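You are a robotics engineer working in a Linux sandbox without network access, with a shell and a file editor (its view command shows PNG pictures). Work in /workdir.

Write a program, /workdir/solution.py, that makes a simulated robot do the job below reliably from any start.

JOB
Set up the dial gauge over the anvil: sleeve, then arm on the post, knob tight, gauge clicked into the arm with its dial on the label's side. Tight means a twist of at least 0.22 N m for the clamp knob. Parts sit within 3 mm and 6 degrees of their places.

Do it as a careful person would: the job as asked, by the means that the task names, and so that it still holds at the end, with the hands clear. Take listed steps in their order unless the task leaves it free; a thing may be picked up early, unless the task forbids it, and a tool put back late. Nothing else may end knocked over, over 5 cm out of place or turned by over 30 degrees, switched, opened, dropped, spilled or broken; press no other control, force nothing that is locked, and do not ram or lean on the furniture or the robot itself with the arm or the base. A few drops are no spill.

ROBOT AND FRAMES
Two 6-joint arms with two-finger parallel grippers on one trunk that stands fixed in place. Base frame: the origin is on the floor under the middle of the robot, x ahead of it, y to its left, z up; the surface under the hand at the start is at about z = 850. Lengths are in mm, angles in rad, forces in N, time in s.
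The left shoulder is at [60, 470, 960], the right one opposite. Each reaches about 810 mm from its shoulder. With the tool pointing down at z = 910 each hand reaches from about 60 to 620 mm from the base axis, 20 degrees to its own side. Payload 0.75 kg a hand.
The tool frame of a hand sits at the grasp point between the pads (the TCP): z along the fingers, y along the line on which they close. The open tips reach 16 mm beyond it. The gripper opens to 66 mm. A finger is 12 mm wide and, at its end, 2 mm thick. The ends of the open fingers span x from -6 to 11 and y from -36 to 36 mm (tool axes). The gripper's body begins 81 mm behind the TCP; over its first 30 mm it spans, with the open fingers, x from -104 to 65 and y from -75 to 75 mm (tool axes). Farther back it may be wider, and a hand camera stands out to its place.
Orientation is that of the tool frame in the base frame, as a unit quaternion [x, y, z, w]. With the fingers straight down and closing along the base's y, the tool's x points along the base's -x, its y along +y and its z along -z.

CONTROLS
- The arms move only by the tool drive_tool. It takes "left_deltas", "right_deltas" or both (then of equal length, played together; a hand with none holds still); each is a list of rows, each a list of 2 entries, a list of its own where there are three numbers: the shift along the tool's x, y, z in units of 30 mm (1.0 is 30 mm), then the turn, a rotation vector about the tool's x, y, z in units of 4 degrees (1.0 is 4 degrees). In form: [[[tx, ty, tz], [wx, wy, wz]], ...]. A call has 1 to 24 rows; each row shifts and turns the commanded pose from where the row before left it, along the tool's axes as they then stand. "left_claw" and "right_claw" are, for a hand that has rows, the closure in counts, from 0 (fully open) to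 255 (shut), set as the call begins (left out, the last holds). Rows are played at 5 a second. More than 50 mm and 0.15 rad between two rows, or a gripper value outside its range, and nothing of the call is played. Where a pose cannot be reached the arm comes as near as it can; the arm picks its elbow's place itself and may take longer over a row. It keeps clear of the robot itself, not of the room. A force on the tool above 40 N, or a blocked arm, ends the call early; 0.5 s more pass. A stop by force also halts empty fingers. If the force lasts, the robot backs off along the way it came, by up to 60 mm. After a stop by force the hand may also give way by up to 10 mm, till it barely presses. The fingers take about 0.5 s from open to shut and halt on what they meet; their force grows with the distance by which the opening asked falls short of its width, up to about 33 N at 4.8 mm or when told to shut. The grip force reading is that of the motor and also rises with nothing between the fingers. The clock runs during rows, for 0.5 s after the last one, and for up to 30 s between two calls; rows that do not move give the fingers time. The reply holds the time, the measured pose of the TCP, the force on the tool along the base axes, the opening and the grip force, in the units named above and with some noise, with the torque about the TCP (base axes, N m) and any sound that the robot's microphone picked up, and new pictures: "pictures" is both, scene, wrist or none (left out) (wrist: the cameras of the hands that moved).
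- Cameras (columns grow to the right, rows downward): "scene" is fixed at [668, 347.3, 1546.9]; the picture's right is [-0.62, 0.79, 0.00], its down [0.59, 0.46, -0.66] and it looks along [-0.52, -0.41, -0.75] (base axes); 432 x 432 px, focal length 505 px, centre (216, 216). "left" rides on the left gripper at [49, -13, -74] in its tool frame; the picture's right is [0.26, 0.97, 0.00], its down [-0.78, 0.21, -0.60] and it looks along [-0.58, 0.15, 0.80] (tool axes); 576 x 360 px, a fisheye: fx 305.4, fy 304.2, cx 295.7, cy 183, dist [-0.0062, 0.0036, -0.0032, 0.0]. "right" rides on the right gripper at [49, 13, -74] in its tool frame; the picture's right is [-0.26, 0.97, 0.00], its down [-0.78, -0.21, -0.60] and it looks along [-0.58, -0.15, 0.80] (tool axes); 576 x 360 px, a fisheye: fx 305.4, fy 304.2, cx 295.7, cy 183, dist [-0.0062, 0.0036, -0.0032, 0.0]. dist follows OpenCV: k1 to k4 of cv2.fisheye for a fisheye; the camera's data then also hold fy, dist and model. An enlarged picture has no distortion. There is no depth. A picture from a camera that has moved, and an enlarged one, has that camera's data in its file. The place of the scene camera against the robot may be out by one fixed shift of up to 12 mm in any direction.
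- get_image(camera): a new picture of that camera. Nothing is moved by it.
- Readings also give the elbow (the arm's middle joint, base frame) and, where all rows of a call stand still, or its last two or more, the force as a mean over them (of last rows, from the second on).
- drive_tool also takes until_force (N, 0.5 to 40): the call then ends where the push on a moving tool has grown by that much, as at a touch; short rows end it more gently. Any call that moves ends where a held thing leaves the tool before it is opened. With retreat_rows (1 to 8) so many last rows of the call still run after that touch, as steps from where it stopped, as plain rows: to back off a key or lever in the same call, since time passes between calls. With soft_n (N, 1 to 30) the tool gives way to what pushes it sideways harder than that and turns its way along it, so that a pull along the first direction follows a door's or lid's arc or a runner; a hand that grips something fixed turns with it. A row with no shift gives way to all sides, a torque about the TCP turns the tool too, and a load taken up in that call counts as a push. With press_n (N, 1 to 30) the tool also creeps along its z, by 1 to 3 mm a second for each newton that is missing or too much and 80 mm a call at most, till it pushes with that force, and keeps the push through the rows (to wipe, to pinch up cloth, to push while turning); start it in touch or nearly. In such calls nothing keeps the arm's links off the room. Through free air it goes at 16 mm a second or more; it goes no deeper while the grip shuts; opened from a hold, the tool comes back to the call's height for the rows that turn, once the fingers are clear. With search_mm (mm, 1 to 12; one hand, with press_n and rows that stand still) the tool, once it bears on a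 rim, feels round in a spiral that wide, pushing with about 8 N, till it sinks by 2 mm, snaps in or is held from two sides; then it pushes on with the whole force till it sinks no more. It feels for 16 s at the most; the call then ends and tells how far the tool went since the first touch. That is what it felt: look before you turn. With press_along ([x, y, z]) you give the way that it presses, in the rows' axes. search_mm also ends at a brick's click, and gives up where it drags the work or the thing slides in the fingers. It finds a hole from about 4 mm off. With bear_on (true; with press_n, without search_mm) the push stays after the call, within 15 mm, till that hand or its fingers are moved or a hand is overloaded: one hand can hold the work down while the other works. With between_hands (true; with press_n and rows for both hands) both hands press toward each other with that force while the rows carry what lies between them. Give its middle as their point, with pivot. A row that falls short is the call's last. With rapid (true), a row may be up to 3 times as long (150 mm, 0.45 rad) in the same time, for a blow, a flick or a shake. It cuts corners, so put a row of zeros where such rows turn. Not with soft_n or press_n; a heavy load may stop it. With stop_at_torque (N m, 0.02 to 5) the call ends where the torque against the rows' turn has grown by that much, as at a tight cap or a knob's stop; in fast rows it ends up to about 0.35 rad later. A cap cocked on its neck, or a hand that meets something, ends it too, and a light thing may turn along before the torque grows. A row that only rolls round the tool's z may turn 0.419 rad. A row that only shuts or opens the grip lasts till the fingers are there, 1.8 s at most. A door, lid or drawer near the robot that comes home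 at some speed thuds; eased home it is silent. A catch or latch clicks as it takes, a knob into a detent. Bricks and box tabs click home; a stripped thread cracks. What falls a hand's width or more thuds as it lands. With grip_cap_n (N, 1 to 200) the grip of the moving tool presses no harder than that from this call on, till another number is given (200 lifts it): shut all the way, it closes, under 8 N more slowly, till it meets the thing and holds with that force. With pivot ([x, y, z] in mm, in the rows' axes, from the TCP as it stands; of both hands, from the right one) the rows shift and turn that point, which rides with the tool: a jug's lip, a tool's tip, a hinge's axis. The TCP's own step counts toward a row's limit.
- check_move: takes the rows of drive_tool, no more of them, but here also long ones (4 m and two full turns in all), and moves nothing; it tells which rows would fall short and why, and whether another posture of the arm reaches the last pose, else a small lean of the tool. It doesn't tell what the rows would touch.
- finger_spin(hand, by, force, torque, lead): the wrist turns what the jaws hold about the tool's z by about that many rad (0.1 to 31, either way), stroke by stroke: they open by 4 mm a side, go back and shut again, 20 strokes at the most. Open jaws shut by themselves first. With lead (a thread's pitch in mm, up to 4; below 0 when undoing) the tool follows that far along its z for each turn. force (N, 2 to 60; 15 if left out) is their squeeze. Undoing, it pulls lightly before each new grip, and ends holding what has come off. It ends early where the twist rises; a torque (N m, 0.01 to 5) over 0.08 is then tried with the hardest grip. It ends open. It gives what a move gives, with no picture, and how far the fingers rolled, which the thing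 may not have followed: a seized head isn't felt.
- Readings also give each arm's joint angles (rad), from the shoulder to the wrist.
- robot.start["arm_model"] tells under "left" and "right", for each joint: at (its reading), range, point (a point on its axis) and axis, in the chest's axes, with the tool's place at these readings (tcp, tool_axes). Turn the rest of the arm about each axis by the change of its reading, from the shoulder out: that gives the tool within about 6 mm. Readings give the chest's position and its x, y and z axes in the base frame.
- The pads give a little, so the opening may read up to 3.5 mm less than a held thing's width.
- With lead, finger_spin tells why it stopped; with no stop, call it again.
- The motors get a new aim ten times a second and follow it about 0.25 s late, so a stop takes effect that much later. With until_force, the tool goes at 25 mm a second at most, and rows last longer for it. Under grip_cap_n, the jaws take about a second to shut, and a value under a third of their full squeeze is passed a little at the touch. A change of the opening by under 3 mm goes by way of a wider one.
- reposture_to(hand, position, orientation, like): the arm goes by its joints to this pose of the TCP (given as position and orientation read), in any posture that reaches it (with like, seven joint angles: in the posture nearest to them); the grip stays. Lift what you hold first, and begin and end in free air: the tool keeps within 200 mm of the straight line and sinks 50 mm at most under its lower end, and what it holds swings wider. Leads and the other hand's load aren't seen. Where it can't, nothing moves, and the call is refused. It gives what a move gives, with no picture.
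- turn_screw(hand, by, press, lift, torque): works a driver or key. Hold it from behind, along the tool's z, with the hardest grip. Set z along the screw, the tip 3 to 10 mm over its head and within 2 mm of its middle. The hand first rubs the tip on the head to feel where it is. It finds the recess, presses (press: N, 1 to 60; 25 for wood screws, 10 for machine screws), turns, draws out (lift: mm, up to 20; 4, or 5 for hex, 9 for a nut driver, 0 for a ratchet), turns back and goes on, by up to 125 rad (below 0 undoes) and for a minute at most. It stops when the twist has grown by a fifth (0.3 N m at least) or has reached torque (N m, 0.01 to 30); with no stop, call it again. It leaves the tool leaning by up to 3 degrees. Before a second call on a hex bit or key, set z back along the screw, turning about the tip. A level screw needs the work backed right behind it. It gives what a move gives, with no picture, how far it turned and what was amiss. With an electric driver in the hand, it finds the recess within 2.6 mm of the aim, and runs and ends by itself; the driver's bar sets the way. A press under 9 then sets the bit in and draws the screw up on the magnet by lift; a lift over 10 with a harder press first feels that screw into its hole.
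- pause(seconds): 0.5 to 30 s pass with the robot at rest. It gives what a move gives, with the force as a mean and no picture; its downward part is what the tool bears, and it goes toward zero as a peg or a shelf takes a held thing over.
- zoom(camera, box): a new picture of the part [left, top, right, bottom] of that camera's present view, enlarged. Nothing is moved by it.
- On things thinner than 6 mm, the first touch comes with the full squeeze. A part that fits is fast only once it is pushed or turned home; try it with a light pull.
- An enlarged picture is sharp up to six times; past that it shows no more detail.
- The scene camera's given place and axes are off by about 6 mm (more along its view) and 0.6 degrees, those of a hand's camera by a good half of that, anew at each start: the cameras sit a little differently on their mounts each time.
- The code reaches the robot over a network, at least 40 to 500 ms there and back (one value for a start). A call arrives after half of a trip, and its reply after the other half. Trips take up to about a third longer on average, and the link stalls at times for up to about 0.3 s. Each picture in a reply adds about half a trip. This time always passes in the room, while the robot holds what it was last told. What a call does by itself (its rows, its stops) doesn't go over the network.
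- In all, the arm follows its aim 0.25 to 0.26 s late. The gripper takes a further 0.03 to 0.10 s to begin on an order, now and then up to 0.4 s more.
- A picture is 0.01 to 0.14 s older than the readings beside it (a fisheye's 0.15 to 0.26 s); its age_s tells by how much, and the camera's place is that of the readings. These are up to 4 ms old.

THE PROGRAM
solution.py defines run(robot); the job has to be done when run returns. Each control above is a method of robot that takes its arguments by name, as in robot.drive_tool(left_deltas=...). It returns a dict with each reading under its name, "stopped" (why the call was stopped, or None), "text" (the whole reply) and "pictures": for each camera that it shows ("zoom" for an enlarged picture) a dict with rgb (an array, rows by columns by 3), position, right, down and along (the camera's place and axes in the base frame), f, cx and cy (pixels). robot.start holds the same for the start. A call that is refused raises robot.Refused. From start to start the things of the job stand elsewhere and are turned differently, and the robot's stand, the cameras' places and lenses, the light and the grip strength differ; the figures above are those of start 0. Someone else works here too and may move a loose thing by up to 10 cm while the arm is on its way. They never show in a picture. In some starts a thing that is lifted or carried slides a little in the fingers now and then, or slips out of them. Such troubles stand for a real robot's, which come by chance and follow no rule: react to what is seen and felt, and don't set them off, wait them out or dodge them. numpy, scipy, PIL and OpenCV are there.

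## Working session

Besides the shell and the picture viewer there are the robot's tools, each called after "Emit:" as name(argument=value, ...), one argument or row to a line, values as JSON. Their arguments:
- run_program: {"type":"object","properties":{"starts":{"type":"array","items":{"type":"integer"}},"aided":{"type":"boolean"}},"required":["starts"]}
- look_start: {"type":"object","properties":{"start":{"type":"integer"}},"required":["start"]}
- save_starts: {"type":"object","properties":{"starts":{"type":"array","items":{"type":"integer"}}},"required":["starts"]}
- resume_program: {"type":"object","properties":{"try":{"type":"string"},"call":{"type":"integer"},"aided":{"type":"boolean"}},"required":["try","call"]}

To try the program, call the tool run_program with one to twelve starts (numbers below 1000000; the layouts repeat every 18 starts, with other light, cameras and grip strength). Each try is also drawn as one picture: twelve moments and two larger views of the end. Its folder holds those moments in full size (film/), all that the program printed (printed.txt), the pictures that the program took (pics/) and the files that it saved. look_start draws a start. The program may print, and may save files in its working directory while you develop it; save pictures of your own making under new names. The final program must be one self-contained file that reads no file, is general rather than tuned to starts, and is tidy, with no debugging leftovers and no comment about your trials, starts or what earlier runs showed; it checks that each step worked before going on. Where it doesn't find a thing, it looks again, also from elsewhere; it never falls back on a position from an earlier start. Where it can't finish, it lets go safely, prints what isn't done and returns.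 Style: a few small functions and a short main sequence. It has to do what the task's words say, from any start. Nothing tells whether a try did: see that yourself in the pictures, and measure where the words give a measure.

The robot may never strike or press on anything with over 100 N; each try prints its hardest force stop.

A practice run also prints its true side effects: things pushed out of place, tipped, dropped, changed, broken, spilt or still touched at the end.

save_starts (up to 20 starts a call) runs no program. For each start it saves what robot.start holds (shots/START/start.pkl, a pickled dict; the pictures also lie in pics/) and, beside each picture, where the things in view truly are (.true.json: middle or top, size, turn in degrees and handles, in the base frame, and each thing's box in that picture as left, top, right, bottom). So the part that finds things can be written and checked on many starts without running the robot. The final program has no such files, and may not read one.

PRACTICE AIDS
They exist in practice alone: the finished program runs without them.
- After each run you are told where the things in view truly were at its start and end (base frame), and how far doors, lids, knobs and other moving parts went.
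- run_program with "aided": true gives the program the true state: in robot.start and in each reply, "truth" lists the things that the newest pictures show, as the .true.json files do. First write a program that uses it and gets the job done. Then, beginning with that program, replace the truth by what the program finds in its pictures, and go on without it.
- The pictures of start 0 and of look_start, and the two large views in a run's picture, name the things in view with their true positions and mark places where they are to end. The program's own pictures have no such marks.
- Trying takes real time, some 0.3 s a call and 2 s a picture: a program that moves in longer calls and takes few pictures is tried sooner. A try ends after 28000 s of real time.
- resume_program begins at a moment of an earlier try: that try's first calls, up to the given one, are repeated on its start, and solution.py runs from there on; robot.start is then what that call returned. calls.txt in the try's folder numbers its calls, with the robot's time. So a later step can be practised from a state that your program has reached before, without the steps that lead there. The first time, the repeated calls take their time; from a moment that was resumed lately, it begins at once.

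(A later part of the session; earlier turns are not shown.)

```bash
cd /workdir && cat src/e_hand.py src/f_look.py
```

```text
# ---------------------------------------------------------------- the hands

PICTURE = [108, 0, 468, 360]


def finger_lumps(width, sections):
    """Both fingers between two cross-sections, each given as z, its span in x and its span outward from the pad."""
    corners = np.array([(x, width / 2 + y, z) for z, xs, ys in sections for x in xs for y in ys])
    return [Lump(corners * (1, side, 1), "dark") for side in (1, -1)]


@lru_cache(None)
def gripper(width):
    """The finger tips, the finger roots, the body and the camera, in the tool's frame."""
    tips = finger_lumps(width, [(16, (-1.3, 9.07), (0, 0.01)), (-38, (-19.75, 18.85), (4.85, 27.2))])
    roots = finger_lumps(width, [(-32, (-18, 17), (5, 24)), (-50, (-24, 31), (6, 33)), (-81, (-24, 31), (2, 42))])
    boxes = [((-104, 65), (-75, 75), (-140, -81)), ((30, 72), (-36, 36), (-100, -66))]
    return tips + roots + [Lump(list(product(*box)), "dark") for box in boxes]


class Hand:
    """One arm. Its poses are true ones: the readings are corrected by what its camera has seen of the stand."""

    def __init__(self, robot, side):
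        self.robot, self.side, self.sign = robot, side, 1 if side == "left" else -1
        self.take(robot.start)
        self.given_mount = self.mount = inv(self.read) @ View(robot.start["pictures"][side]).pose
        self.offset, self.twist, self.calibrated = np.zeros(3), np.eye(3), FITS
        self.held = self.grip = self.grasp = self.white = None
        self.restart()

    def take(self, reply):
        self.read = frame(Rotation.from_quat(reply[self.side + "_orientation"]).as_matrix(), reply[self.side + "_position"])
        self.width, self.reply = reply[self.side + "_width"], reply

    def restart(self):
        """Go on from where the hand stands."""
        self.command, self.aim = self.read, inverse(self.side, self.read)
        self.anchor, self.sense, self.bias = self.aim, np.zeros(6), np.zeros(6)

    @property
    def pose(self):
        return frame(self.twist @ self.read[:3, :3], self.read[:3, 3] + self.offset)

    def learn(self, pose, read):
        """Take this as the true pose of the tool at a reading."""
        self.offset, self.twist = pose[:3, 3] - read[:3, 3], rigid(pose @ inv(read))[:3, :3]
        if self.held:
            self.held.pose = self.pose @ self.grip

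    def joints(self, pose):
        return inverse(self.side, frame(self.twist.T @ pose[:3, :3], pose[:3, 3] - self.offset))

    def pose_at(self, joints):
        read = forward(self.side, joints)
        return frame(self.twist @ read[:3, :3], read[:3, 3] + self.offset)

    def row(self, joints):
        """The next row on the way to some joint angles. It leads each joint by the play that friction gives it."""
        going = joints - self.anchor
        moves = (going * self.sense > 0) | (np.abs(going) > 0.002)
        self.sense, self.anchor = np.where(moves, np.sign(going), self.sense), np.where(moves, joints, self.anchor)
        play = np.radians([0.27, 0.58 + 0.5 * joints[1], 0.45, 0.15, 0.17, 0.25])
        before, self.command, self.aim = self.command, forward(self.side, joints + self.bias + play * self.sense), joints
        step = step_of(inv(before) @ self.command)
        return [(step[:3] / 30).tolist(), (step[3:] / np.radians(4)).tolist()]

    def drive(self, rows, opening=None, **options):
        options[self.side + "_deltas"] = rows
        if opening is not None:
            options[self.side + "_claw"] = int(round(255 * (1 - min(opening, OPEN) / OPEN)))
        self.take(self.robot.drive_tool(**options))
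        if self.reply["stopped"]:
            self.restart()
        if self.held:
            self.held.pose = self.pose @ self.grip
            if self.width < self.grasp.width - 7:
                raise Trouble(f"the {self.held.name} slipped out of the {self.side} hand")
        return self.reply["stopped"]

    def follow(self, path, opening=None):
        for first in range(0, len(path), 24):
            stopped = self.drive([self.row(q) for q in path[first:first + 24]], opening)
            if stopped:
                raise Trouble(f"the {self.side} hand was stopped: {stopped}")

    def trim(self, gain=0.8):
        """Make up for what the joints are short of their aim."""
        self.bias = self.bias + gain * (self.aim - inverse(self.side, self.read))

    def line(self, goal, stride=12.0, opening=None):
        start = self.pose_at(self.aim)
        way = step_of(inv(start) @ goal)
        count = int(max(np.linalg.norm(way[:3]) / stride, np.linalg.norm(way[3:]) / 0.07)) + 1
        self.follow([self.joints(start @ motion(way * (k + 1) / count)) for k in range(count)], opening)

    def settle(self, goal, within=0.8, tries=5):
        """Come to a nearby pose with each joint's play taken up the way it will turn on going down."""
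        if np.linalg.norm(step_of(inv(self.pose_at(self.aim)) @ goal) * (1, 1, 1, 150, 150, 150)) > 6:
            self.line(goal)
        joints = self.joints(goal)
        back = np.radians([0.45, 0.6, 0.6, 0.5, 0.5, 0.5]) * np.where(self.joints(shift(z=-10) @ goal) > joints, 1, -1)
        for _ in range(tries):
            self.follow([joints - k * back for k in (1, 1, 0.6, 0.3, 0, 0)])
            if np.linalg.norm((self.pose - goal)[:3, 3] * (1, 1, 0.3)) < within:
                break
            self.trim(0.7)

    def lower(self, goal):
        """Go down to a pose, and make up once for where the joints stick."""
        self.line(goal, 6)
        if self.pose[2, 3] > goal[2, 3] + 1.5:
            self.trim()
            self.follow([self.aim] * 2)

    def lifted(self, joints, level):
        """The joint angles, with the shoulder turned back till the hand and its load are above a level."""
        points = np.vstack([lump.corners for lump in gripper(OPEN)] + ([apply(self.grip, self.held.cloud)] if self.held else []))
        while apply(self.pose_at(joints), points)[:, 2].min() < level:
            joints = joints - (0, 0.005, 0, 0, 0, 0)
        return joints

    def travel(self, goal, level, opening=None):
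        """Up to a level, across by the joints, and down to the goal."""
        start, end = self.aim, self.joints(goal)
        if joint_margin(end) < 0:
            raise Trouble(f"the {self.side} hand cannot reach its goal")
        over = [self.lifted(start + (end - start) * k, level) for k in np.linspace(0, 1, 12)]
        self.follow(self.paced([start] + over) + [over[-1]], opening)
        self.trim()
        self.follow(self.paced([over[-1], end]) + [end])
        self.trim()

    def paced(self, corners):
        """Joint angles along a path, a gentle row apart."""
        steps = np.array([step_of(inv(forward(self.side, a)) @ forward(self.side, b)) for a, b in zip(corners, corners[1:])])
        along = np.r_[0, np.cumsum(np.maximum(np.linalg.norm(steps[:, :3], axis=1) / 22, np.linalg.norm(steps[:, 3:], axis=1) / 0.11))]
        marks = np.linspace(0, along[-1], int(along[-1]) + 2)[1:]
        return list(np.array([np.interp(marks, along, q) for q in np.transpose(corners)]).T)

    def jaws(self, opening, rows=4):
        self.follow([self.aim] * rows, opening)

    def press(self, force, way=10, **options):
        """Go straight down, at least so far if nothing is met, and bear with a force."""
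        rows = [[[0, 0, 0], [0, 0, 0]]] * min(24, int(way / 3) + 5)
        self.drive(rows, press_n=force, press_along=(-self.pose[2, :3]).tolist(), **options)
        self.restart()

    def torque(self):
        """The torque that the wrist reads against a clockwise turn."""
        return -self.read[:3, 2] @ self.reply[self.side + "_wrist_torque"]

    def picture(self):
        view = View(self.robot.zoom(camera=self.side, box=PICTURE)["pictures"]["zoom"])
        self.read = view.pose @ inv(self.given_mount)
        view.pose = self.pose @ self.mount
        return view

    def fingers(self):
        """The fingers as the camera has them."""
        return Shape(*gripper(round(self.width))[:4]), inv(self.mount)

    def calibrate(self, view):
        """Find how the camera sits on its mount from a view of the open fingers."""
        lumps, given = gripper(OPEN), inv(self.given_mount)
        found, score = locate(view, Shape(*lumps[:2]), given, doubt(self.pose, 3, 3, 0.3, 0.3), [(Shape(*lumps[2:4]), given)], 0.1)
        if score > self.calibrated:
            self.mount, self.calibrated = inv(found), score
        view.pose = self.pose @ self.mount


# ---------------------------------------------------------------- looking

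FITS, FOUND = 0.4, 0.52
NEAR = (1.5, 1.5, 0.3, 0.3), None
CELL = 1.6
GRID = np.stack(np.meshgrid(np.arange(160, 640, CELL), np.arange(-400, 440, CELL), [BENCH], indexing="ij"), -1)[:, :, 0]


def covered(view, things):
    """The pixels of a view that some things cover, with a little to spare."""
    mask = np.zeros(view.rgb.shape[:2], np.uint8)
    for shape, pose in things:
        for solid in shape.solids:
            points = apply(pose, solid.points)
            if (points[:, 2] > 5).sum() > 2:
                cv2.fillConvexPoly(mask, cv2.convexHull(view.project(points[points[:, 2] > 5]).astype(np.int32)), 1)
    return cv2.dilate(mask, np.ones((9, 9))) > 0


def onto_grid(view, image, hidden, height=0):
    """An image of a view, laid out on the bench's grid for what lies at the given height; nan where it isn't seen."""
    pixels = view.project(apply(inv(view.pose), GRID + height * Z)).astype(np.float32)
    image = cv2.GaussianBlur(image, (0, 0), 1.2)
    image[hidden] = np.nan
    return cv2.remap(image, pixels, None, cv2.INTER_LINEAR, borderValue=(np.nan,) * 4)


class Cell:
    """The two hands and what is known of the bench."""

    def __init__(self, robot):
        self.hands = [Hand(robot, side) for side in ("left", "right")]
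        self.things = make_things()
        self.stand, self.rest, self.sleeve, self.arm, self.knob, self.gauge = self.things
        self.mounted = {}
        self.palest = self.latest = np.full(GRID.shape[:2], np.nan, np.float32)

    def mount(self, part, place):
        """Count a part as a piece of the stand, or with no place as a thing of its own. The loose sleeve is no guide."""
        part.pose = self.stand.pose @ self.mounted.pop(part) if place is None else None
        if place is not None:
            self.mounted[part] = place
        added = [s.moved(at, t is not self.sleeve) for t, at in self.mounted.items() for s in t.shape.solids]
        self.stand.reshape(Shape(*STAND.solids, *added))

    def free_hands(self):
        return [hand for hand in self.hands if not hand.held]

    def others(self, thing):
        return [t for t in self.things if t is not thing and t.pose is not None]

    def obstacles(self, thing):
        return np.vstack([apply(t.pose, t.cloud) for t in self.others(thing)] + [[(400, 0, BENCH)]])

    def level(self, thing=None):
        """A height at which the hand passes over everything."""
        return max(self.obstacles(thing)[:, 2].max(), BENCH + 120) + 22

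    def hiders(self, hand, view, thing):
        """What else a view may show, with its poses in the camera's frame."""
        return [(t.shape, inv(view.pose) @ t.pose) for t in self.others(thing)] + [hand.fingers()]

    def chart(self, hand, view):
        """Note how pale the bench is where a view shows it: clutter, and what lies beyond its edge, is darker."""
        pale = onto_grid(view, view.rgb.min(2).astype(np.float32), covered(view, self.hiders(hand, view, None)))
        if hand.white is None:
            hand.white = np.nanpercentile(pale[np.linalg.norm(GRID - self.stand.pose[:3, 3], axis=2) < 150], 70)
        self.palest = np.fmax(self.palest, pale / hand.white)
        self.latest = np.where(np.isnan(pale), self.latest, pale / hand.white)

    def clutter(self):
        return GRID[::2, ::2][self.latest[::2, ::2] < 0.28] + 16 * Z

    def sight(self, hand, view, thing, prior, angle, least=FITS):
        """Where a view shows a thing that is about where it was thought to be, or None."""
        view.pose = hand.pose @ hand.mount
        guess, hiders = inv(view.pose) @ thing.pose, self.hiders(hand, view, thing)
        if len(Edges(view, thing.shape, guess, hiders).points) < 50:
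            return None
        if angle:
            pose, score = locate(view, thing.shape, guess, prior, hiders, angle)
        else:
            pose, score = fit(view, thing.shape, guess, prior, hiders)
        return view.pose @ pose if score > least else None

    def look(self, hand):
        """A new picture, with the held thing's place in the hand brought up to date. It may have swung between the pads."""
        view, thing = hand.picture(), hand.held
        if thing is None:
            return view
        for swing in (0, 12, -12, 24, -24, 36, -36):
            thing.pose = hand.pose @ shift(3, 0, 8) @ turn(Y, np.radians(swing)) @ shift(-3, 0, -8) @ hand.grip
            if self.track(hand, view, thing, (3, 3, 4, 3), 0.1, FOUND):
                hand.grip = inv(hand.pose) @ thing.pose
                return view
        thing.pose = hand.pose @ hand.grip
        raise Trouble(f"the {thing.name} is not seen in the {hand.side} hand")

    def bearings(self, hand, view, thing, spread=(5, 5, 2, 2), angle=0.1):
        """Correct the hand's pose by a thing whose pose is known. True if the view shows it."""
        found = self.sight(hand, view, thing, doubt(thing.pose, *spread, hand.pose[:3, 3]), angle)
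        if found is not None:
            hand.learn(thing.pose @ inv(found) @ hand.pose, hand.read)
            view.pose = hand.pose @ hand.mount
        return found is not None

    def track(self, hand, view, thing, spread=(8, 3, 1.5, 5), angle=0.12, least=FITS):
        """Correct the pose of a thing. True if the view shows it."""
        found = self.sight(hand, view, thing, doubt(thing.pose, *spread), angle, least)
        if found is not None:
            thing.put(found)
        return found is not None
```

```bash
cd /workdir && cat src/f_m_find.py src/g_plan.py
```

```text
# ---------------------------------------------------------------- finding

SPOTS = [(420, 0), (310, 130), (310, -130), (460, 170), (460, -170), (350, 280), (290, 0), (500, 0)]


def likely_poses(view, hidden, shape, lie):
    """The few poses at which the outline of a shape, lying one way, best matches a view."""
    far, span, found = 4000.0, np.array(GRID.shape[1::-1]) // 2, []
    plan = View({"rgb": np.zeros(GRID.shape), "position": GRID[0, 0] + (lie.heights[0] + far) * Z,
                 "right": Y, "down": X, "along": -Z, "f": far / CELL, "cx": 0.5, "cy": 0.5})
    slopes = Slopes(*(onto_grid(view, view.tone, hidden, height) for height in lie.heights))
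    middle = apply(lie.pose, shape.points).mean(0) * (1, 1, 0)
    for yaw in np.radians(np.arange(0, lie.period, 10)):
        pose = shift(*GRID[span[1], span[0]]) @ turn(Z, yaw) @ shift(*-middle) @ lie.pose
        edges = Edges(plan, shape, inv(plan.pose) @ pose, most=120)
        votes = slopes.vote(*edges.placed(inv(plan.pose) @ pose)[1:], edges.step, span)
        for _ in range(6):
            v, u = np.unravel_index(votes.argmax(), votes.shape)
            found.append((votes[v, u], shift((v - span[1]) * CELL, (u - span[0]) * CELL) @ pose))
            votes[max(v - 12, 0):v + 13, max(u - 12, 0):u + 13] = 0
    kept = []
    for _, pose in sorted(found, key=lambda f: -f[0]):
        if len(kept) < 6 and all(np.linalg.norm(step_of(inv(pose) @ other) * (1, 1, 1, 14, 14, 14)) > 20 for other in kept):
            kept.append(pose)
    return kept


def search(view, shape, poses, hiders, tilt):
    """Of the fits from some poses, the best: its score, scaled down by how much of the thing is hidden, and its pose."""
    best = (0.0, poses[0])
    for pose in poses:
        found, score = locate(view, shape, inv(view.pose) @ pose, doubt(pose, 10, 2 * tilt, tilt, 10), hiders, 0.04)
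        shown = (len(Edges(view, shape, found, hiders).points) / max(len(Edges(view, shape, found).points), 1)
                 * view.holds(view.project(apply(found, shape.points))).mean())
        best = max(best, (score * np.sqrt(shown), view.pose @ found), key=lambda b: b[0])
    return best


def with_spindle(view, pose, hiders):
    """The pose of a gauge's case, turned about the dial to where a view shows the spindle; None if that is not plain."""
    turns, evidence = np.radians(np.arange(0, 360, 2.5)), []
    for angle in turns:
        turned = inv(view.pose) @ pose @ turn(X, angle)
        edges = Edges(view, SPINDLE, turned, hiders + [(CASE, turned)])
        evidence.append((edges.agreement(turned, 3) - 0.15) * len(edges.points))
    best = np.argmax(evidence)
    rival = np.array(evidence)[np.abs(wrap(turns - turns[best])) > 0.3].max()
    return pose @ turn(X, turns[best]) if evidence[best] > max(14, 1.4 * rival) else None


def scan_for_gauge(cell, view, hiders):
    poses = [pose for lie in cell.gauge.lies for pose in likely_poses(view, covered(view, hiders), CASE, lie)]
    score, pose = search(view, CASE, poses, hiders, 4)
    if cell.rest.pose is not None:
        standing = [inv(view.pose) @ cell.rest.pose @ IN_REST @ spin for spin in spins(48)]
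        standing.sort(key=lambda p: -Edges(view, CASE, p, hiders).agreement(p, 6))
        upright = search(view, CASE, [view.pose @ p for p in standing[:4]], hiders, 1)
        if upright[0] > score:
            return upright
    turned = with_spindle(view, pose, hiders) if score > FOUND else None
    return (min(score, FOUND), pose) if turned is None else (score, turned)


def scan(cell, hand, view, thing):
    """The pose at which a view shows a thing that may be anywhere, or None. A near miss is kept as a hint."""
    hiders = cell.hiders(hand, view, thing)
    if thing is cell.gauge:
        score, pose = scan_for_gauge(cell, view, hiders)
    else:
        outline = Shape(*thing.shape.solids[:3])
        poses = [pose for lie in thing.lies for pose in likely_poses(view, covered(view, hiders), outline, lie)]
        score, pose = search(view, thing.shape, poses, hiders, 5 if thing is cell.stand else 1.5)
        if thing is cell.stand:
            score, pose = search(view, thing.shape, [pose @ spin for spin in spins(4)], hiders, 5)
    if score > FOUND - 0.06:
        thing.hint = pose[:2, 3]
    return pose if score > FOUND else None


def take_in(cell, hand, view):
    """Look in a view for every thing whose place is not known."""
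    for thing in cell.things:
        if thing.pose is None and thing not in cell.mounted:
            found = scan(cell, hand, view, thing)
            if found is not None:
                thing.put(found)
    cell.chart(hand, view)


def lookouts(cell, thing, hands):
    """Hands and poses to look from: at a thing's hint and all over the bench by turns, each time from a new side."""
    tried = []
    for spot in SPOTS * 2:
        for point in ([spot] if thing.hint is None else [thing.hint, spot]):
            for yaw, hand in product((45, 100, -10, 150, -60), sorted(hands, key=lambda h: -h.sign * point[1])):
                pose = shift(*point, BENCH) @ turn(Z, -hand.sign * np.radians(yaw)) @ shift(-115, 0, 215) @ turn(Y, 3.0)
                new = all(np.linalg.norm(step_of(inv(pose) @ old) * (1, 1, 1, 90, 90, 90)) > 60 for old in tried)
                if new and pose[0, 3] > 150 and joint_margin(hand.joints(pose)) > 0.1:
                    tried.append(pose)
                    yield hand, pose
                    break


def find(cell, thing):
    """Look from one place after another till the place of a thing is known."""
    for hand, pose in lookouts(cell, thing, cell.free_hands()):
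        if thing.pose is not None:
            return
        go(cell, hand, pose, OPEN)
        view = cell.look(hand)
        cell.bearings(hand, view, cell.stand)
        take_in(cell, hand, view)
    if thing.pose is None:
        raise Trouble(f"the {thing.name} was not found")


def sight_stand(cell, hand):
    """A view of the stand, the tool's reading with it, and the camera's pose in the stand's frame."""
    for _, pose in lookouts(cell, cell.stand, [hand]):
        go(cell, hand, pose, OPEN)
        view = hand.picture()
        hand.calibrate(view)
        found = scan(cell, hand, view, cell.stand)
        if found is not None:
            return view, hand.read, inv(found) @ view.pose
    raise Trouble(f"the {hand.side} camera did not find the stand")


def find_stand(cell):
    """Find the stand with each free hand and put it where they agree best. All else is measured from it."""
    hands = cell.free_hands()
    views, readings, cameras = zip(*(sight_stand(cell, hand) for hand in hands))
    thought, seen = (np.array([complex(*apply(pose, x * X)[:2]) for pose in poses for x in (-40, 40)])
                     for poses in ([view.pose for view in views], cameras))
    yaw = np.angle(np.vdot(seen - seen.mean(), thought - thought.mean()))
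    middle = thought.mean() - np.exp(1j * yaw) * seen.mean()
    cell.stand.pose = shift(middle.real, middle.imag, BENCH) @ turn(Z, yaw)
    for hand, view, reading, camera in zip(hands, views, readings, cameras):
        view.pose = cell.stand.pose @ camera
        hand.learn(view.pose @ inv(hand.mount), reading)
        take_in(cell, hand, view)


def survey(cell):
    """Make sure that the place of every thing is known."""
    if cell.stand.pose is None:
        find_stand(cell)
    for thing in cell.things:
        if thing.pose is None and thing not in cell.mounted:
            find(cell, thing)


# ---------------------------------------------------------------- choosing a hand, a grasp and a way

HOVER = 55.0
# A hand and a grasp, the thing's pose in the tool's frame, the pose that it is taken to, and what it is put into there.
Move = namedtuple("Move", "merit thing hand grasp grip goal base")
NO_MOVE = Move(-np.inf, *[None] * 6)


def clearance(tool, opening, points):
    """The least distance from the hand at a pose to some points."""
    points = apply(inv(tool), points)
    points = points[(np.abs(points - (-20, 0, -60)) < (105, 95, 100)).all(1)]
    return min(lump.distance(points) for lump in gripper(opening))


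def merit(hand, tool, opening, obstacles, rise):
    """How well a hand can come down to a pose from so far above it; -inf if it can't."""
    margin = min(joint_margin(hand.joints(shift(z=z) @ tool)) for z in (0, rise))
    if margin < 0.04:
        return -np.inf
    lowest = [apply(tool, lump.corners)[:, 2].min() - BENCH for lump in gripper(opening)]
    if min(lowest) < 0.5 or min(lowest[2:]) < 10:
        return -np.inf
    room = min(clearance(shift(z=z) @ tool, opening, obstacles) for z in (0, rise / 3, rise * 2 / 3, rise))
    return -np.inf if room < 0.5 else 12 * np.log(min(room, 12) / 12) + 40 * min(margin - 0.25, 0)


def outlook(hand, tool, points, hiders):
    """The share of some points that the camera of a hand at a pose sees past some shapes in the tool's frame."""
    points = apply(inv(tool @ hand.mount), points)
    rays = points / np.maximum(points[:, 2:], 1)
    clear = first_hits([(shape, inv(hand.mount) @ at) for shape, at in hiders], rays)[0] > points[:, 2] - 4
    return np.mean(clear & (np.abs(rays[:, :2]) < 0.6).all(1))


def holds(thing, pose, ways, obstacles, rise=HOVER):
    """Those of some ways (hand, number of the grasp) that can hold a thing at a pose: the merit and the pose's best twin."""
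    found = {}
    for hand, k in ways:
        grasp = thing.grasps[k]
        best = max(((merit(hand, pose @ twin @ grasp.tool, grasp.opening, obstacles, rise), pose @ twin)
                    for twin in thing.twins), key=lambda m: m[0])
        if best[0] > -np.inf:
            found[hand, k] = best[0] + grasp.worth / 2, best[1]
    return found


def best_ways(table):
    """The best few ways for each hand."""
    ranked = sorted(table, key=lambda way: -table[way][0])
    return [way for side in ("left", "right") for way in [w for w in ranked if w[0].side == side][:24]]


def link(thing, start, here, there, base):
    """The best move from a pose to another with a way that holds the thing at both."""
    moves = [NO_MOVE]
    for hand, k in (way for way in here if way in there):
        (a, picked), (b, placed) = here[hand, k], there[hand, k]
        twin = inv(picked) @ start
        moves.append(Move(a + b, thing, hand, thing.grasps[k], inv(thing.grasps[k].tool) @ twin, placed @ twin, base))
    return max(moves, key=lambda move: move.merit)


def stations(cell, thing, turns):
    """Poses at which a thing can be left, each with what it is put into: the free bench before the arms, and the rest."""
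    free = (cell.palest > 0.62).astype(np.uint8)
    room, others = cv2.distanceTransform(free, cv2.DIST_L2, 3) * CELL, cKDTree(cell.obstacles(thing)[:, :2])
    for x, y, spin, lie in product(range(260, 400, 25), range(-160, 161, 40), spins(turns), thing.lies):
        pose = shift(x, y, BENCH) @ spin @ lie.pose
        points = apply(pose, thing.cloud)[:, :2]
        cells = np.rint((points - GRID[0, 0, :2]) / CELL).astype(int)
        if room[cells[:, 0], cells[:, 1]].min() > 10 and others.query(points)[0].min() > 22:
            yield pose, None
    if thing is cell.gauge:
        yield from ((cell.rest.pose @ IN_REST @ spin, cell.rest) for spin in spins(24))


def fitting_ways(cell, part):
    """The ways that hold a part at its seat, marked down where they hide the stand or the plunger from the camera."""
    ways = [(hand, k) for hand in cell.hands for k, grasp in enumerate(part.grasps) if grasp.fits]
    table = holds(part, cell.stand.pose @ part.seat, ways, cell.obstacles(part), part.mouth + 20)
    stand, plunger = apply(cell.stand.pose, cell.stand.cloud[::8]), part.cloud[part.cloud[:, 2] < -40]
    for (hand, k), (score, pose) in table.items():
        grasp = part.grasps[k]
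        hiders = [(part.shape, inv(grasp.tool)), (Shape(*gripper(grasp.width)[:4]), np.eye(4))]
        score += 60 * min(outlook(hand, shift(z=part.mouth + 4) @ pose @ grasp.tool, stand, hiders) - 0.35, 0)
        if len(plunger):
            score += 50 * min(outlook(hand, grasp.tool, plunger, hiders) - 0.6, 0)
        table[hand, k] = score, pose
    return table


def plan(cell, part, clutter, direct=True):
    """The best move of a part toward its seat: straight there, or first to where it can be taken anew."""
    obstacles = np.vstack([cell.obstacles(part), clutter])
    here, there = holds(part, part.pose, product(cell.hands, range(len(part.grasps))), obstacles), fitting_ways(cell, part)
    best = link(part, part.pose, here, there, cell.stand) if direct else NO_MOVE
    if best.merit > -22 or not here:
        return best
    for pose, base in stations(cell, part, 12 if len(part.twins) == 1 else 1):
        first = link(part, part.pose, here, holds(part, pose, best_ways(here), obstacles), base)
        if first.merit > best.merit + 12:
            second = link(part, pose, holds(part, pose, best_ways(there), obstacles), there, cell.stand)
            onward = max(second.merit, -200 - np.linalg.norm(pose[:2, 3] - (300, -60)) / 5) - (20 if base else 12)
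            best = max(best, first._replace(merit=first.merit + onward), key=lambda move: move.merit)
    return best


def next_move(cell, part):
    """A move of the part, or if it is hemmed in, a move that takes a neighbour out of the way."""
    own = apply(part.pose, part.cloud)
    neighbours = [t for t in cell.others(part) if t.grasps and cKDTree(apply(t.pose, t.cloud)).query(own)[0].min() < 30]
    for clutter in (cell.clutter(), np.empty((0, 3))):
        for thing in [part] + neighbours:
            move = plan(cell, thing, clutter, thing is part)
            if move.hand:
                return move
    raise Trouble(f"neither hand can take the {part.name}")


def vantage(cell, hand, thing, tool):
    """A pose back from the given one, and turned like it, from which the hand's camera sees most of a thing."""
    lumps = np.vstack([lump.corners for lump in gripper(OPEN)] + ([apply(hand.grip, hand.held.cloud)] if hand.held else []))
    hiders = [(hand.fingers()[0], np.eye(4))] + ([(hand.held.shape, hand.grip)] if hand.held else [])
    points, low = apply(thing.pose, thing.cloud[::8]), cell.obstacles(hand.held)[:, 2].max() + 14

    def worth(pose):
        if joint_margin(hand.joints(pose)) < 0.03 or apply(pose, lumps)[:, 2].min() < low:
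            return -1.0
        return outlook(hand, pose, points, hiders) - np.linalg.norm((pose - tool)[:3, 3]) / 600
    steps = (-60, -30, 0, 30, 60)
    return max((shift(x, y, z) @ tool for x in steps for y in steps for z in (20, 50, 80, 110)), key=worth)
```

```bash
cd /workdir && cat src/h_steps.py src/i_knob.py src/j_run.py; cat dev/devrun.py dev/sol_full.py dev/ed.py
```

```text
# ---------------------------------------------------------------- handling

def park(cell, hand):
    home = frame(at=(230, 380 * hand.sign, 1080)) @ turn(Y, np.pi)
    if np.linalg.norm(hand.pose[:3, 3] - home[:3, 3]) > 40:
        hand.travel(home, cell.level())


def go(cell, hand, goal, opening=None):
    """Take a hand to a pose, with the other one out of its way."""
    for other in cell.hands:
        if other is not hand:
            park(cell, other)
    hand.travel(goal, cell.level(hand.held), opening)


def miss(pose, goal):
    """How far a pose is to the side of a goal and above it, and by what angle it is turned from it."""
    return np.linalg.norm((pose - goal)[:2, 3]), (pose - goal)[2, 3], np.linalg.norm(step_of(inv(goal) @ pose)[3:])


def face(cell, hand, base, *accuracy):
    """Look, and correct the hand's pose by a thing that has to be in view."""
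    view = cell.look(hand)
    if not cell.bearings(hand, view, base, *accuracy):
        base.lose()
        raise Trouble(f"the {base.name} is not where it was")
    return view


def size_up(cell, move):
    """Look at the thing that is to be picked, and at what is near it. The result is the tool's pose for the grasp."""
    hand, thing = move.hand, move.thing
    view = cell.look(hand)
    cell.bearings(hand, view, cell.stand)
    if not (cell.track(hand, view, thing) and cell.bearings(hand, view, thing)):
        thing.lose()
        raise Trouble(f"the {thing.name} is not where it was")
    for other in cell.others(thing):
        if other is not cell.stand and np.linalg.norm((other.pose - thing.pose)[:2, 3]) < 130:
            cell.track(hand, view, other)
    tool = thing.pose @ inv(move.grip)
    if merit(hand, tool, move.grasp.opening, cell.obstacles(thing), HOVER) == -np.inf:
        raise Trouble(f"there is no room for that grasp of the {thing.name}")
    return tool


def pick(cell, move):
    hand, thing = move.hand, move.thing
    go(cell, hand, shift(z=HOVER) @ thing.pose @ inv(move.grip), move.grasp.opening)
    tool = size_up(cell, move)
    hand.settle(shift(z=26) @ tool, 1.5, 3)
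    face(cell, hand, thing, (3, 2, 1, 2))
    hand.settle(shift(z=26) @ tool, 1.2, 3)
    hand.lower(tool)
    hand.jaws(0)
    if not -5 < hand.width - move.grasp.width < 3:
        raise Trouble(f"the fingers missed the {thing.name}")
    hand.held, hand.grasp, hand.grip = thing, move.grasp, inv(hand.pose) @ thing.pose
    hand.line(shift(z=HOVER) @ tool, 8)
    cell.look(hand)


def release(hand):
    hand.held = None
    hand.jaws(hand.grasp.opening)
    hand.line(shift(z=HOVER) @ hand.pose, 8)


def put_down(cell, hand, goal):
    """Set the held thing on the bench."""
    go(cell, hand, shift(z=HOVER) @ goal @ inv(hand.grip))
    cell.bearings(hand, cell.look(hand), cell.stand)
    hand.lower(shift(z=6) @ goal @ inv(hand.grip))
    hand.press(3)
    release(hand)


def line_up(cell, hand, base, goal):
    """Bring the held thing to a pose over another, by sight."""
    for _ in range(5):
        hand.settle(goal @ inv(hand.grip))
        face(cell, hand, base, *NEAR)
        aside, _, angle = miss(hand.held.pose, goal)
        if aside < 0.9 and angle < 0.025:
            return
    if aside > 2.5 or angle > 0.06:
        raise Trouble(f"the {hand.held.name} cannot be lined up")


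def insert(cell, hand, base, goal):
    """Lower the held thing into its place on another. Where it bears on a rim, the hand feels for the way in."""
    thing = hand.held
    over = shift(z=thing.mouth + 20) @ goal
    go(cell, hand, vantage(cell, hand, base, over @ inv(hand.grip)))
    face(cell, hand, base)
    hand.settle(over @ inv(hand.grip), 2, 2)
    face(cell, hand, base, (3, 3, 1, 1))
    for _ in range(4):
        line_up(cell, hand, base, shift(z=thing.mouth + 5) @ goal)
        hand.press(4, thing.mouth + 5)
        for _ in range(2):
            if miss(thing.pose, goal)[1] > 2.8:
                hand.press(8, search_mm=3)
        face(cell, hand, base, *NEAR)
        if miss(thing.pose, goal)[1] < 2.8:
            return release(hand)
        hand.line(over @ inv(hand.grip), 6)
        face(cell, hand, base)
    raise Trouble(f"the {thing.name} does not go in")


def inspect(cell, hand, part, goal):
    """Check by sight that a part stands free at its place on the stand."""
    hand.line(vantage(cell, hand, part, hand.pose))
    if not cell.track(hand, face(cell, hand, cell.stand), part, (2, 3, 3, 3)):
        part.lose()
        raise Trouble(f"the {part.name} is not seen on the stand")
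    aside, above, angle = miss(part.pose, goal)
    if np.hypot(aside, above) > 3 or angle > 0.1:
        raise Trouble(f"the {part.name} does not sit in its place")


def deliver(cell, hand, base, goal):
    if base is None:
        put_down(cell, hand, goal)
    else:
        insert(cell, hand, base, goal)


def set_aside(cell, hand):
    """Leave the held thing wherever the hand has most room for that."""
    obstacles = np.vstack([cell.obstacles(hand.held), cell.clutter()])
    goal, base = max(stations(cell, hand.held, 12), default=(None, None),
                     key=lambda station: merit(hand, station[0] @ inv(hand.grip), hand.grasp.opening, obstacles, HOVER))
    if goal is None:
        raise Trouble(f"there is no room to put down the {hand.held.name}")
    deliver(cell, hand, base, goal)


def fit_part(cell, part):
    """Bring a part to its seat, in as many moves as that takes. The result is its place on the stand."""
    for _ in range(5):
        move = next_move(cell, part)
        pick(cell, move)
        deliver(cell, move.hand, move.base, move.goal)
        if move.base is cell.stand:
            inspect(cell, move.hand, part, move.goal)
            return inv(cell.stand.pose) @ move.goal
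    raise Trouble(f"the {part.name} does not get to the stand")


# ---------------------------------------------------------------- screwing down the knob

STEP = np.radians(15)
AROUND_KNOB = 49


def longest_stroke(cell):
    """The hand, its grasp of the knob and the angles, a step apart, of the longest turn that can be made about the post."""
    obstacles, strokes = cell.obstacles(cell.knob), []
    for hand, lean in product(cell.hands, LEANS):
        grasp = leaning(shift(z=20), lean, -4, along=0)
        merits = np.array([merit(hand, cell.stand.pose @ KNOB_SEAT @ turn(Z, -k * STEP) @ grasp, AROUND_KNOB, obstacles, 40)
                           for k in range(24)] * 2)
        for first, count in product(range(24), range(6, 19)):
            worth = count + merits[first:first + count].mean() / 2 - abs(lean) / 15
            strokes.append((worth, hand, grasp, np.arange(first, first + count) * STEP))
    worth, *stroke = max(strokes, key=lambda s: s[0])
    if worth == -np.inf:
        raise Trouble("neither hand can turn the knob")
    return stroke


def pull_tight(hand, tool, angle, idle):
    """Turn on in small steps, bearing down so that the stand holds still. True if the knob takes enough torque."""
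    for k in range(1, 9):
        hand.line(tool(angle + k * np.radians(3), -6))
        if hand.torque() > idle + 0.38:
            break
    return hand.torque() > idle + 0.27


def tighten(cell):
    """Turn the knob stroke by stroke, till the wrist reads well over what its own friction gives."""
    stand, knob = cell.stand, cell.knob
    hand, grasp, angles = longest_stroke(cell)

    def tool(angle, above=0.0):
        return stand.pose @ shift(0, POST, knob.seat[2, 3] + above) @ turn(Z, -angle) @ grasp

    knob.pose = stand.pose @ knob.seat
    go(cell, hand, vantage(cell, hand, stand, tool(angles[0])), AROUND_KNOB)
    face(cell, hand, stand)
    hand.line(tool(angles[0], 35))
    torques = []
    for angle in angles[1:5]:
        hand.line(tool(angle, 35))
        torques.append(hand.torque())
    hand.line(tool(angles[0], 35))
    face(cell, hand, stand, (3, 3, 1, 1))
    hand.lower(tool(angles[0]))
    face(cell, hand, stand, *NEAR)
    for _ in range(int(10 * 24 / (len(angles) - 3))):
        hand.settle(tool(angles[0]), 1.0, 3)
        hand.jaws(0)
        if not 27 < hand.width < 36:
            raise Trouble("the fingers missed the knob")
        for angle in angles[1:-2]:
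            hand.line(tool(angle, -2))
            knob.seat = knob.seat @ turn(Z, -STEP)
            knob.seat[2, 3] = max(knob.seat[2, 3] - PITCH / 24, KNOB_SEAT[2, 3])
            torques.append(hand.torque())
            if torques[-1] > np.median(torques) + 0.15:
                break
        tight = torques[-1] > np.median(torques) + 0.15 and pull_tight(hand, tool, angle, np.median(torques))
        hand.jaws(AROUND_KNOB)
        if tight:
            return hand.line(shift(z=HOVER) @ hand.pose, 8)
        hand.follow(hand.paced([hand.aim] + [hand.joints(tool(a)) for a in angles[angles < angle][::-1]]))
        knob.pose = stand.pose @ knob.seat
        if not cell.track(hand, cell.look(hand), stand, (3, 0.3, 0.1, 1.5), 0.05):
            stand.lose()
            raise Trouble("the stand is not seen under the knob")
    raise Trouble("the knob does not come tight")


def check_clamp(cell):
    """See that the knob is down, and how the clamped arm is turned within its play: the gauge's seat goes with that."""
    stand, arm, knob = cell.stand, cell.arm, cell.knob
    cell.mount(arm, None)
    arm.pose, knob.pose = stand.pose @ ARM_SEAT, stand.pose @ KNOB_SEAT
    hand = min(cell.hands, key=lambda h: np.linalg.norm((h.pose - knob.pose)[:3, 3]))
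    hand.line(vantage(cell, hand, arm, hand.pose))
    view = face(cell, hand, stand)
    if not (cell.track(hand, view, arm, (0.5, 0.5, 0.3, 3)) and cell.track(hand, view, knob, (1, 2, 1, 20))):
        raise Trouble("the clamped arm is not seen")
    place = ARM_SEAT @ turn(Z, yaw_of(inv(stand.pose @ ARM_SEAT) @ arm.pose))
    cell.mount(knob, KNOB_SEAT @ turn(Z, yaw_of(inv(stand.pose) @ knob.pose)))
    cell.mount(arm, place)
    cell.gauge.seat = place @ IN_ARM


# ---------------------------------------------------------------- the job

def back_off(cell):
    """After a mishap: raise the hands, and note what has slipped out of them."""
    for hand in cell.hands:
        hand.restart()
        if hand.held and hand.width < hand.grasp.width - 7:
            hand.held.lose()
            hand.held = None
        if not hand.held:
            hand.jaws(max(hand.width + 8, hand.grasp.opening if hand.grasp else OPEN))
        if hand.pose[2, 3] < cell.level(hand.held):
            hand.line(shift(z=HOVER) @ hand.pose, 8)


def persist(cell, step, *args):
    """Do a step. After a mishap, find what was lost, set down what is held, and begin the step again."""
    for attempt in range(8):
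        try:
            if attempt:
                back_off(cell)
            survey(cell)
            for hand in cell.hands:
                if hand.held:
                    set_aside(cell, hand)
            return step(cell, *args)
        except Trouble as trouble:
            print(f"Trying again: {trouble}.")
    raise Trouble("too many mishaps")


def run(robot):
    cell = Cell(robot)
    cell.mount(cell.sleeve, persist(cell, fit_part, cell.sleeve))
    cell.mount(cell.arm, persist(cell, fit_part, cell.arm) @ DROOP)
    cell.knob.seat = persist(cell, fit_part, cell.knob)
    persist(cell, tighten)
    persist(cell, check_clamp)
    persist(cell, fit_part, cell.gauge)
    for hand in cell.hands:
        park(cell, hand)
"""dev hooks: logging, overlays, checkpoints"""
import os,time,pickle,numpy as np,cv2,traceback
import main as M
from main import *
from rig0 import Log
import models0
np.set_printoptions(precision=1,suppress=True,linewidth=200,floatmode='fixed')
OUT=None; ROBOT=None; VERBOSE=[True]; TRUTH={}; CELL_=[None]
key={'gauge stand':'stand','gauge rest':'rest','height sleeve':'sleeve','gauge arm':'arm','clamp knob':'knob','dial gauge':'gauge'}
def say(*a):
    print(f'[{ROBOT.n}]',*a,file=OUT,flush=True)
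def six(t): return step_of(t)*[1,1,1,57.3,57.3,57.3]
def extra(R):
    return ' | '.join(l for l in R['text'].split('\n') if not l.startswith(('left','right','t:','chest','truth','stopped')))[:300]
def overlay(view,shape,p,others,ok):
    e=Edges(view,shape,p,others,most=3000)
    if not hasattr(view,'ov'): view.ov=view.rgb[...,::-1].copy()
    if len(e.points):
        for q,sg in zip(e.placed(p)[1],e.signed): cv2.circle(view.ov,tuple((q*16).astype(int)),12,((0,255,0) if sg else (255,0,255)) if ok else (0,0,255),-1,cv2.LINE_AA,4)
    cv2.imwrite(f'ov/{view.n:03d}.jpg',view.ov); return len(e.points)
def truth_of(name):
    t=TRUTH.get(name); return '' if t is None else f"true {t['centre']} yaw {t['yaw']} tilt {t['tilt']}"
def hook(robot):
    global OUT,ROBOT
    OUT=open('out.txt','w'); ROBOT=Log(robot); os.makedirs('ov',exist_ok=True)
    last={}; fit0=M.fit; loc=M.locate
    def fit(view,shape,guess,spread,others=(),*a,**k):
        p,s=fit0(view,shape,guess,spread,others,*a,**k); last['r']=(p,s,others); return p,s
    def locate(view,shape,guess,spread,others,*a,**k):
        p,s=loc(view,shape,guess,spread,others,*a,**k); last['r']=(p,s,others); return p,s
    M.fit=fit; M.locate=locate
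    sight=Cell.sight
    def sight2(self,hand,view,thing,*a):
        last.clear(); before=thing.pose; r=sight(self,hand,view,thing,*a)
        if last:
            p,s,others=last['r']; n=overlay(view,thing.shape,p,others,r is not None)
            w=view.pose@p; c=hand.pose[:3,3]; d=np.r_[apply(w@inv(before),c)-c,six(w@inv(before))[3:]]
            say('  see',hand.side[0],thing.name,f'{s:.2f}',n,d,'' if r is not None else 'REJECTED')
        else: say('  see',hand.side[0],thing.name,'out of view')
        return r
    Cell.sight=sight2
    pic=Hand.picture
    def pic2(self):
        v=pic(self); v.n=ROBOT.n; cv2.imwrite(f'ov/{v.n:03d}.jpg',v.rgb[...,::-1]); return v
    Hand.picture=pic2
    drive=Hand.drive
    def drive2(self,rows,opening=None,**o):
        try: return drive(self,rows,opening,**o)
        finally:
            R=self.reply; s=self.side; r=R['stopped']; o.pop('press_along',0)
            for t in R.get('truth') or []:
                if t['name'] in key: TRUTH[key[t['name']]]=t
            say('   drive',s[0],len(rows),o or '',self.pose[:3,3],'err',self.read[:3,3]-forward(s,self.aim)[:3,3],'F',np.array(R[s+'_contact_force']),f'tq {self.torque():.2f} w',self.width,r or '',extra(R))
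    Hand.drive=drive2
    scan0=M.scan; search0=M.search; sc={}
    def search(*a):
        r=search0(*a); sc['s']=r[0]; return r
    M.search=search
    def scan(cell,hand,view,thing):
        t0=time.time(); p=scan0(cell,hand,view,thing)
        say('  scan',hand.side[0],thing.name,f"{sc['s']:.2f}",'-' if p is None else f'{p[:3,3]} {six(p)[3:]}','hint',thing.hint,f'{time.time()-t0:.0f}s')
        if p is not None: overlay(view,thing.shape,inv(view.pose)@p,cell.hiders(hand,view,thing),True)
        return p
    M.scan=scan
    def traced(name):
        f=getattr(M,name)
        def g(*a,**k):
            say(name.upper(),*[getattr(x,'name',getattr(x,'side','')) for x in a if isinstance(x,(Thing,Hand))])
            if name in('fit_part','tighten','check_clamp'): save(a[0],name+(a[1].name if len(a)>1 else ''))
            try: r=f(*a,**k)
            except Trouble as t: say('TROUBLE',name,t); raise
            if name=='next_move':
                m=r; say(' ',m.thing.name,m.hand.side,f'{m.merit:.0f} open {m.grasp.opening} at',m.thing.pose[:3,3],'tool z',(m.thing.pose@inv(m.grip))[:3,2],'->',m.base.name if m.base else None,m.goal[:3,3],(m.goal@inv(m.grip))[:3,2])
            if name=='longest_stroke': say(' ',r[0].side,'lean',np.degrees(np.arccos(-r[1][2,2])).round(),np.degrees(r[2][[0,-1]]))
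            return r
        setattr(M,name,g)
    for n in 'find find_stand next_move pick put_down insert line_up release inspect set_aside fit_part tighten longest_stroke pull_tight check_clamp back_off'.split(): traced(n)
    miss0=M.miss
    def miss(p,g):
        r=miss0(p,g); say(f'  miss {r[0]:.1f} up {r[1]:.1f} ang {np.degrees(r[2]):.1f}'); return r
    M.miss=miss
    return ROBOT
def all_truth(start):
    import json,glob
    d={}
    for f in glob.glob(f'/workdir/shots/{start%18}/pics/*.true.json'):
        j=json.load(open(f)); j=j if isinstance(j,list) else j.get('things',j.get('truth'))
        for t in j: d[t['name']]=t
    return list(d.values())
def save(cell,name):
    d={'n':ROBOT.n,'things':{t.name:{k:v for k,v in vars(t).items() if k in('pose','hint','seat')} for t in cell.things},'mounted':{t.name:p for t,p in cell.mounted.items()},'chart':(cell.palest,cell.latest),
       'hands':[{k:(v.name if k=='held' and v else v) for k,v in vars(h).items() if k not in('robot','reply')} for h in cell.hands]}
    if not os.path.exists(f'ck_{name}.pkl'): pickle.dump(d,open(f'ck_{name}.pkl','wb')); say('checkpoint',name)
def restore(robot,run,name):
    import glob
    folder=glob.glob(f'/workdir/runs/{run}*')[0]; d=pickle.load(open(f'{folder}/ck_{name}.pkl','rb'))
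    class R: start=pickle.load(open(f'/workdir/shots/0/start.pkl','rb'))
    cell=Cell(R); by={t.name:t for t in cell.things}
    if ROBOT: ROBOT.n=d['n']
    cell.palest,cell.latest=d['chart']
    for n,v in d['things'].items(): vars(by[n]).update(v)
    for n,p in d['mounted'].items(): cell.mount(by[n],p)
    for h,v in zip(cell.hands,d['hands']): vars(h).update(v); h.held=by.get(v['held']); h.robot=robot
    return cell
import sys; sys.path.insert(0,'/workdir/dev')
import devrun, main
def run(robot):
    main.run(devrun.hook(robot))
import os; os.chdir('/workdir')
def sub(path, old, new):
    s=open(path).read(); assert s.count(old)==1,(path,old,s.count(old)); open(path,'w').write(s.replace(old,new))
def between(path, a, b, new):
    s=open(path).read(); i=s.index(a); j=s.index(b,i) if b else len(s); open(path,'w').write(s[:i]+new+s[j:])
```

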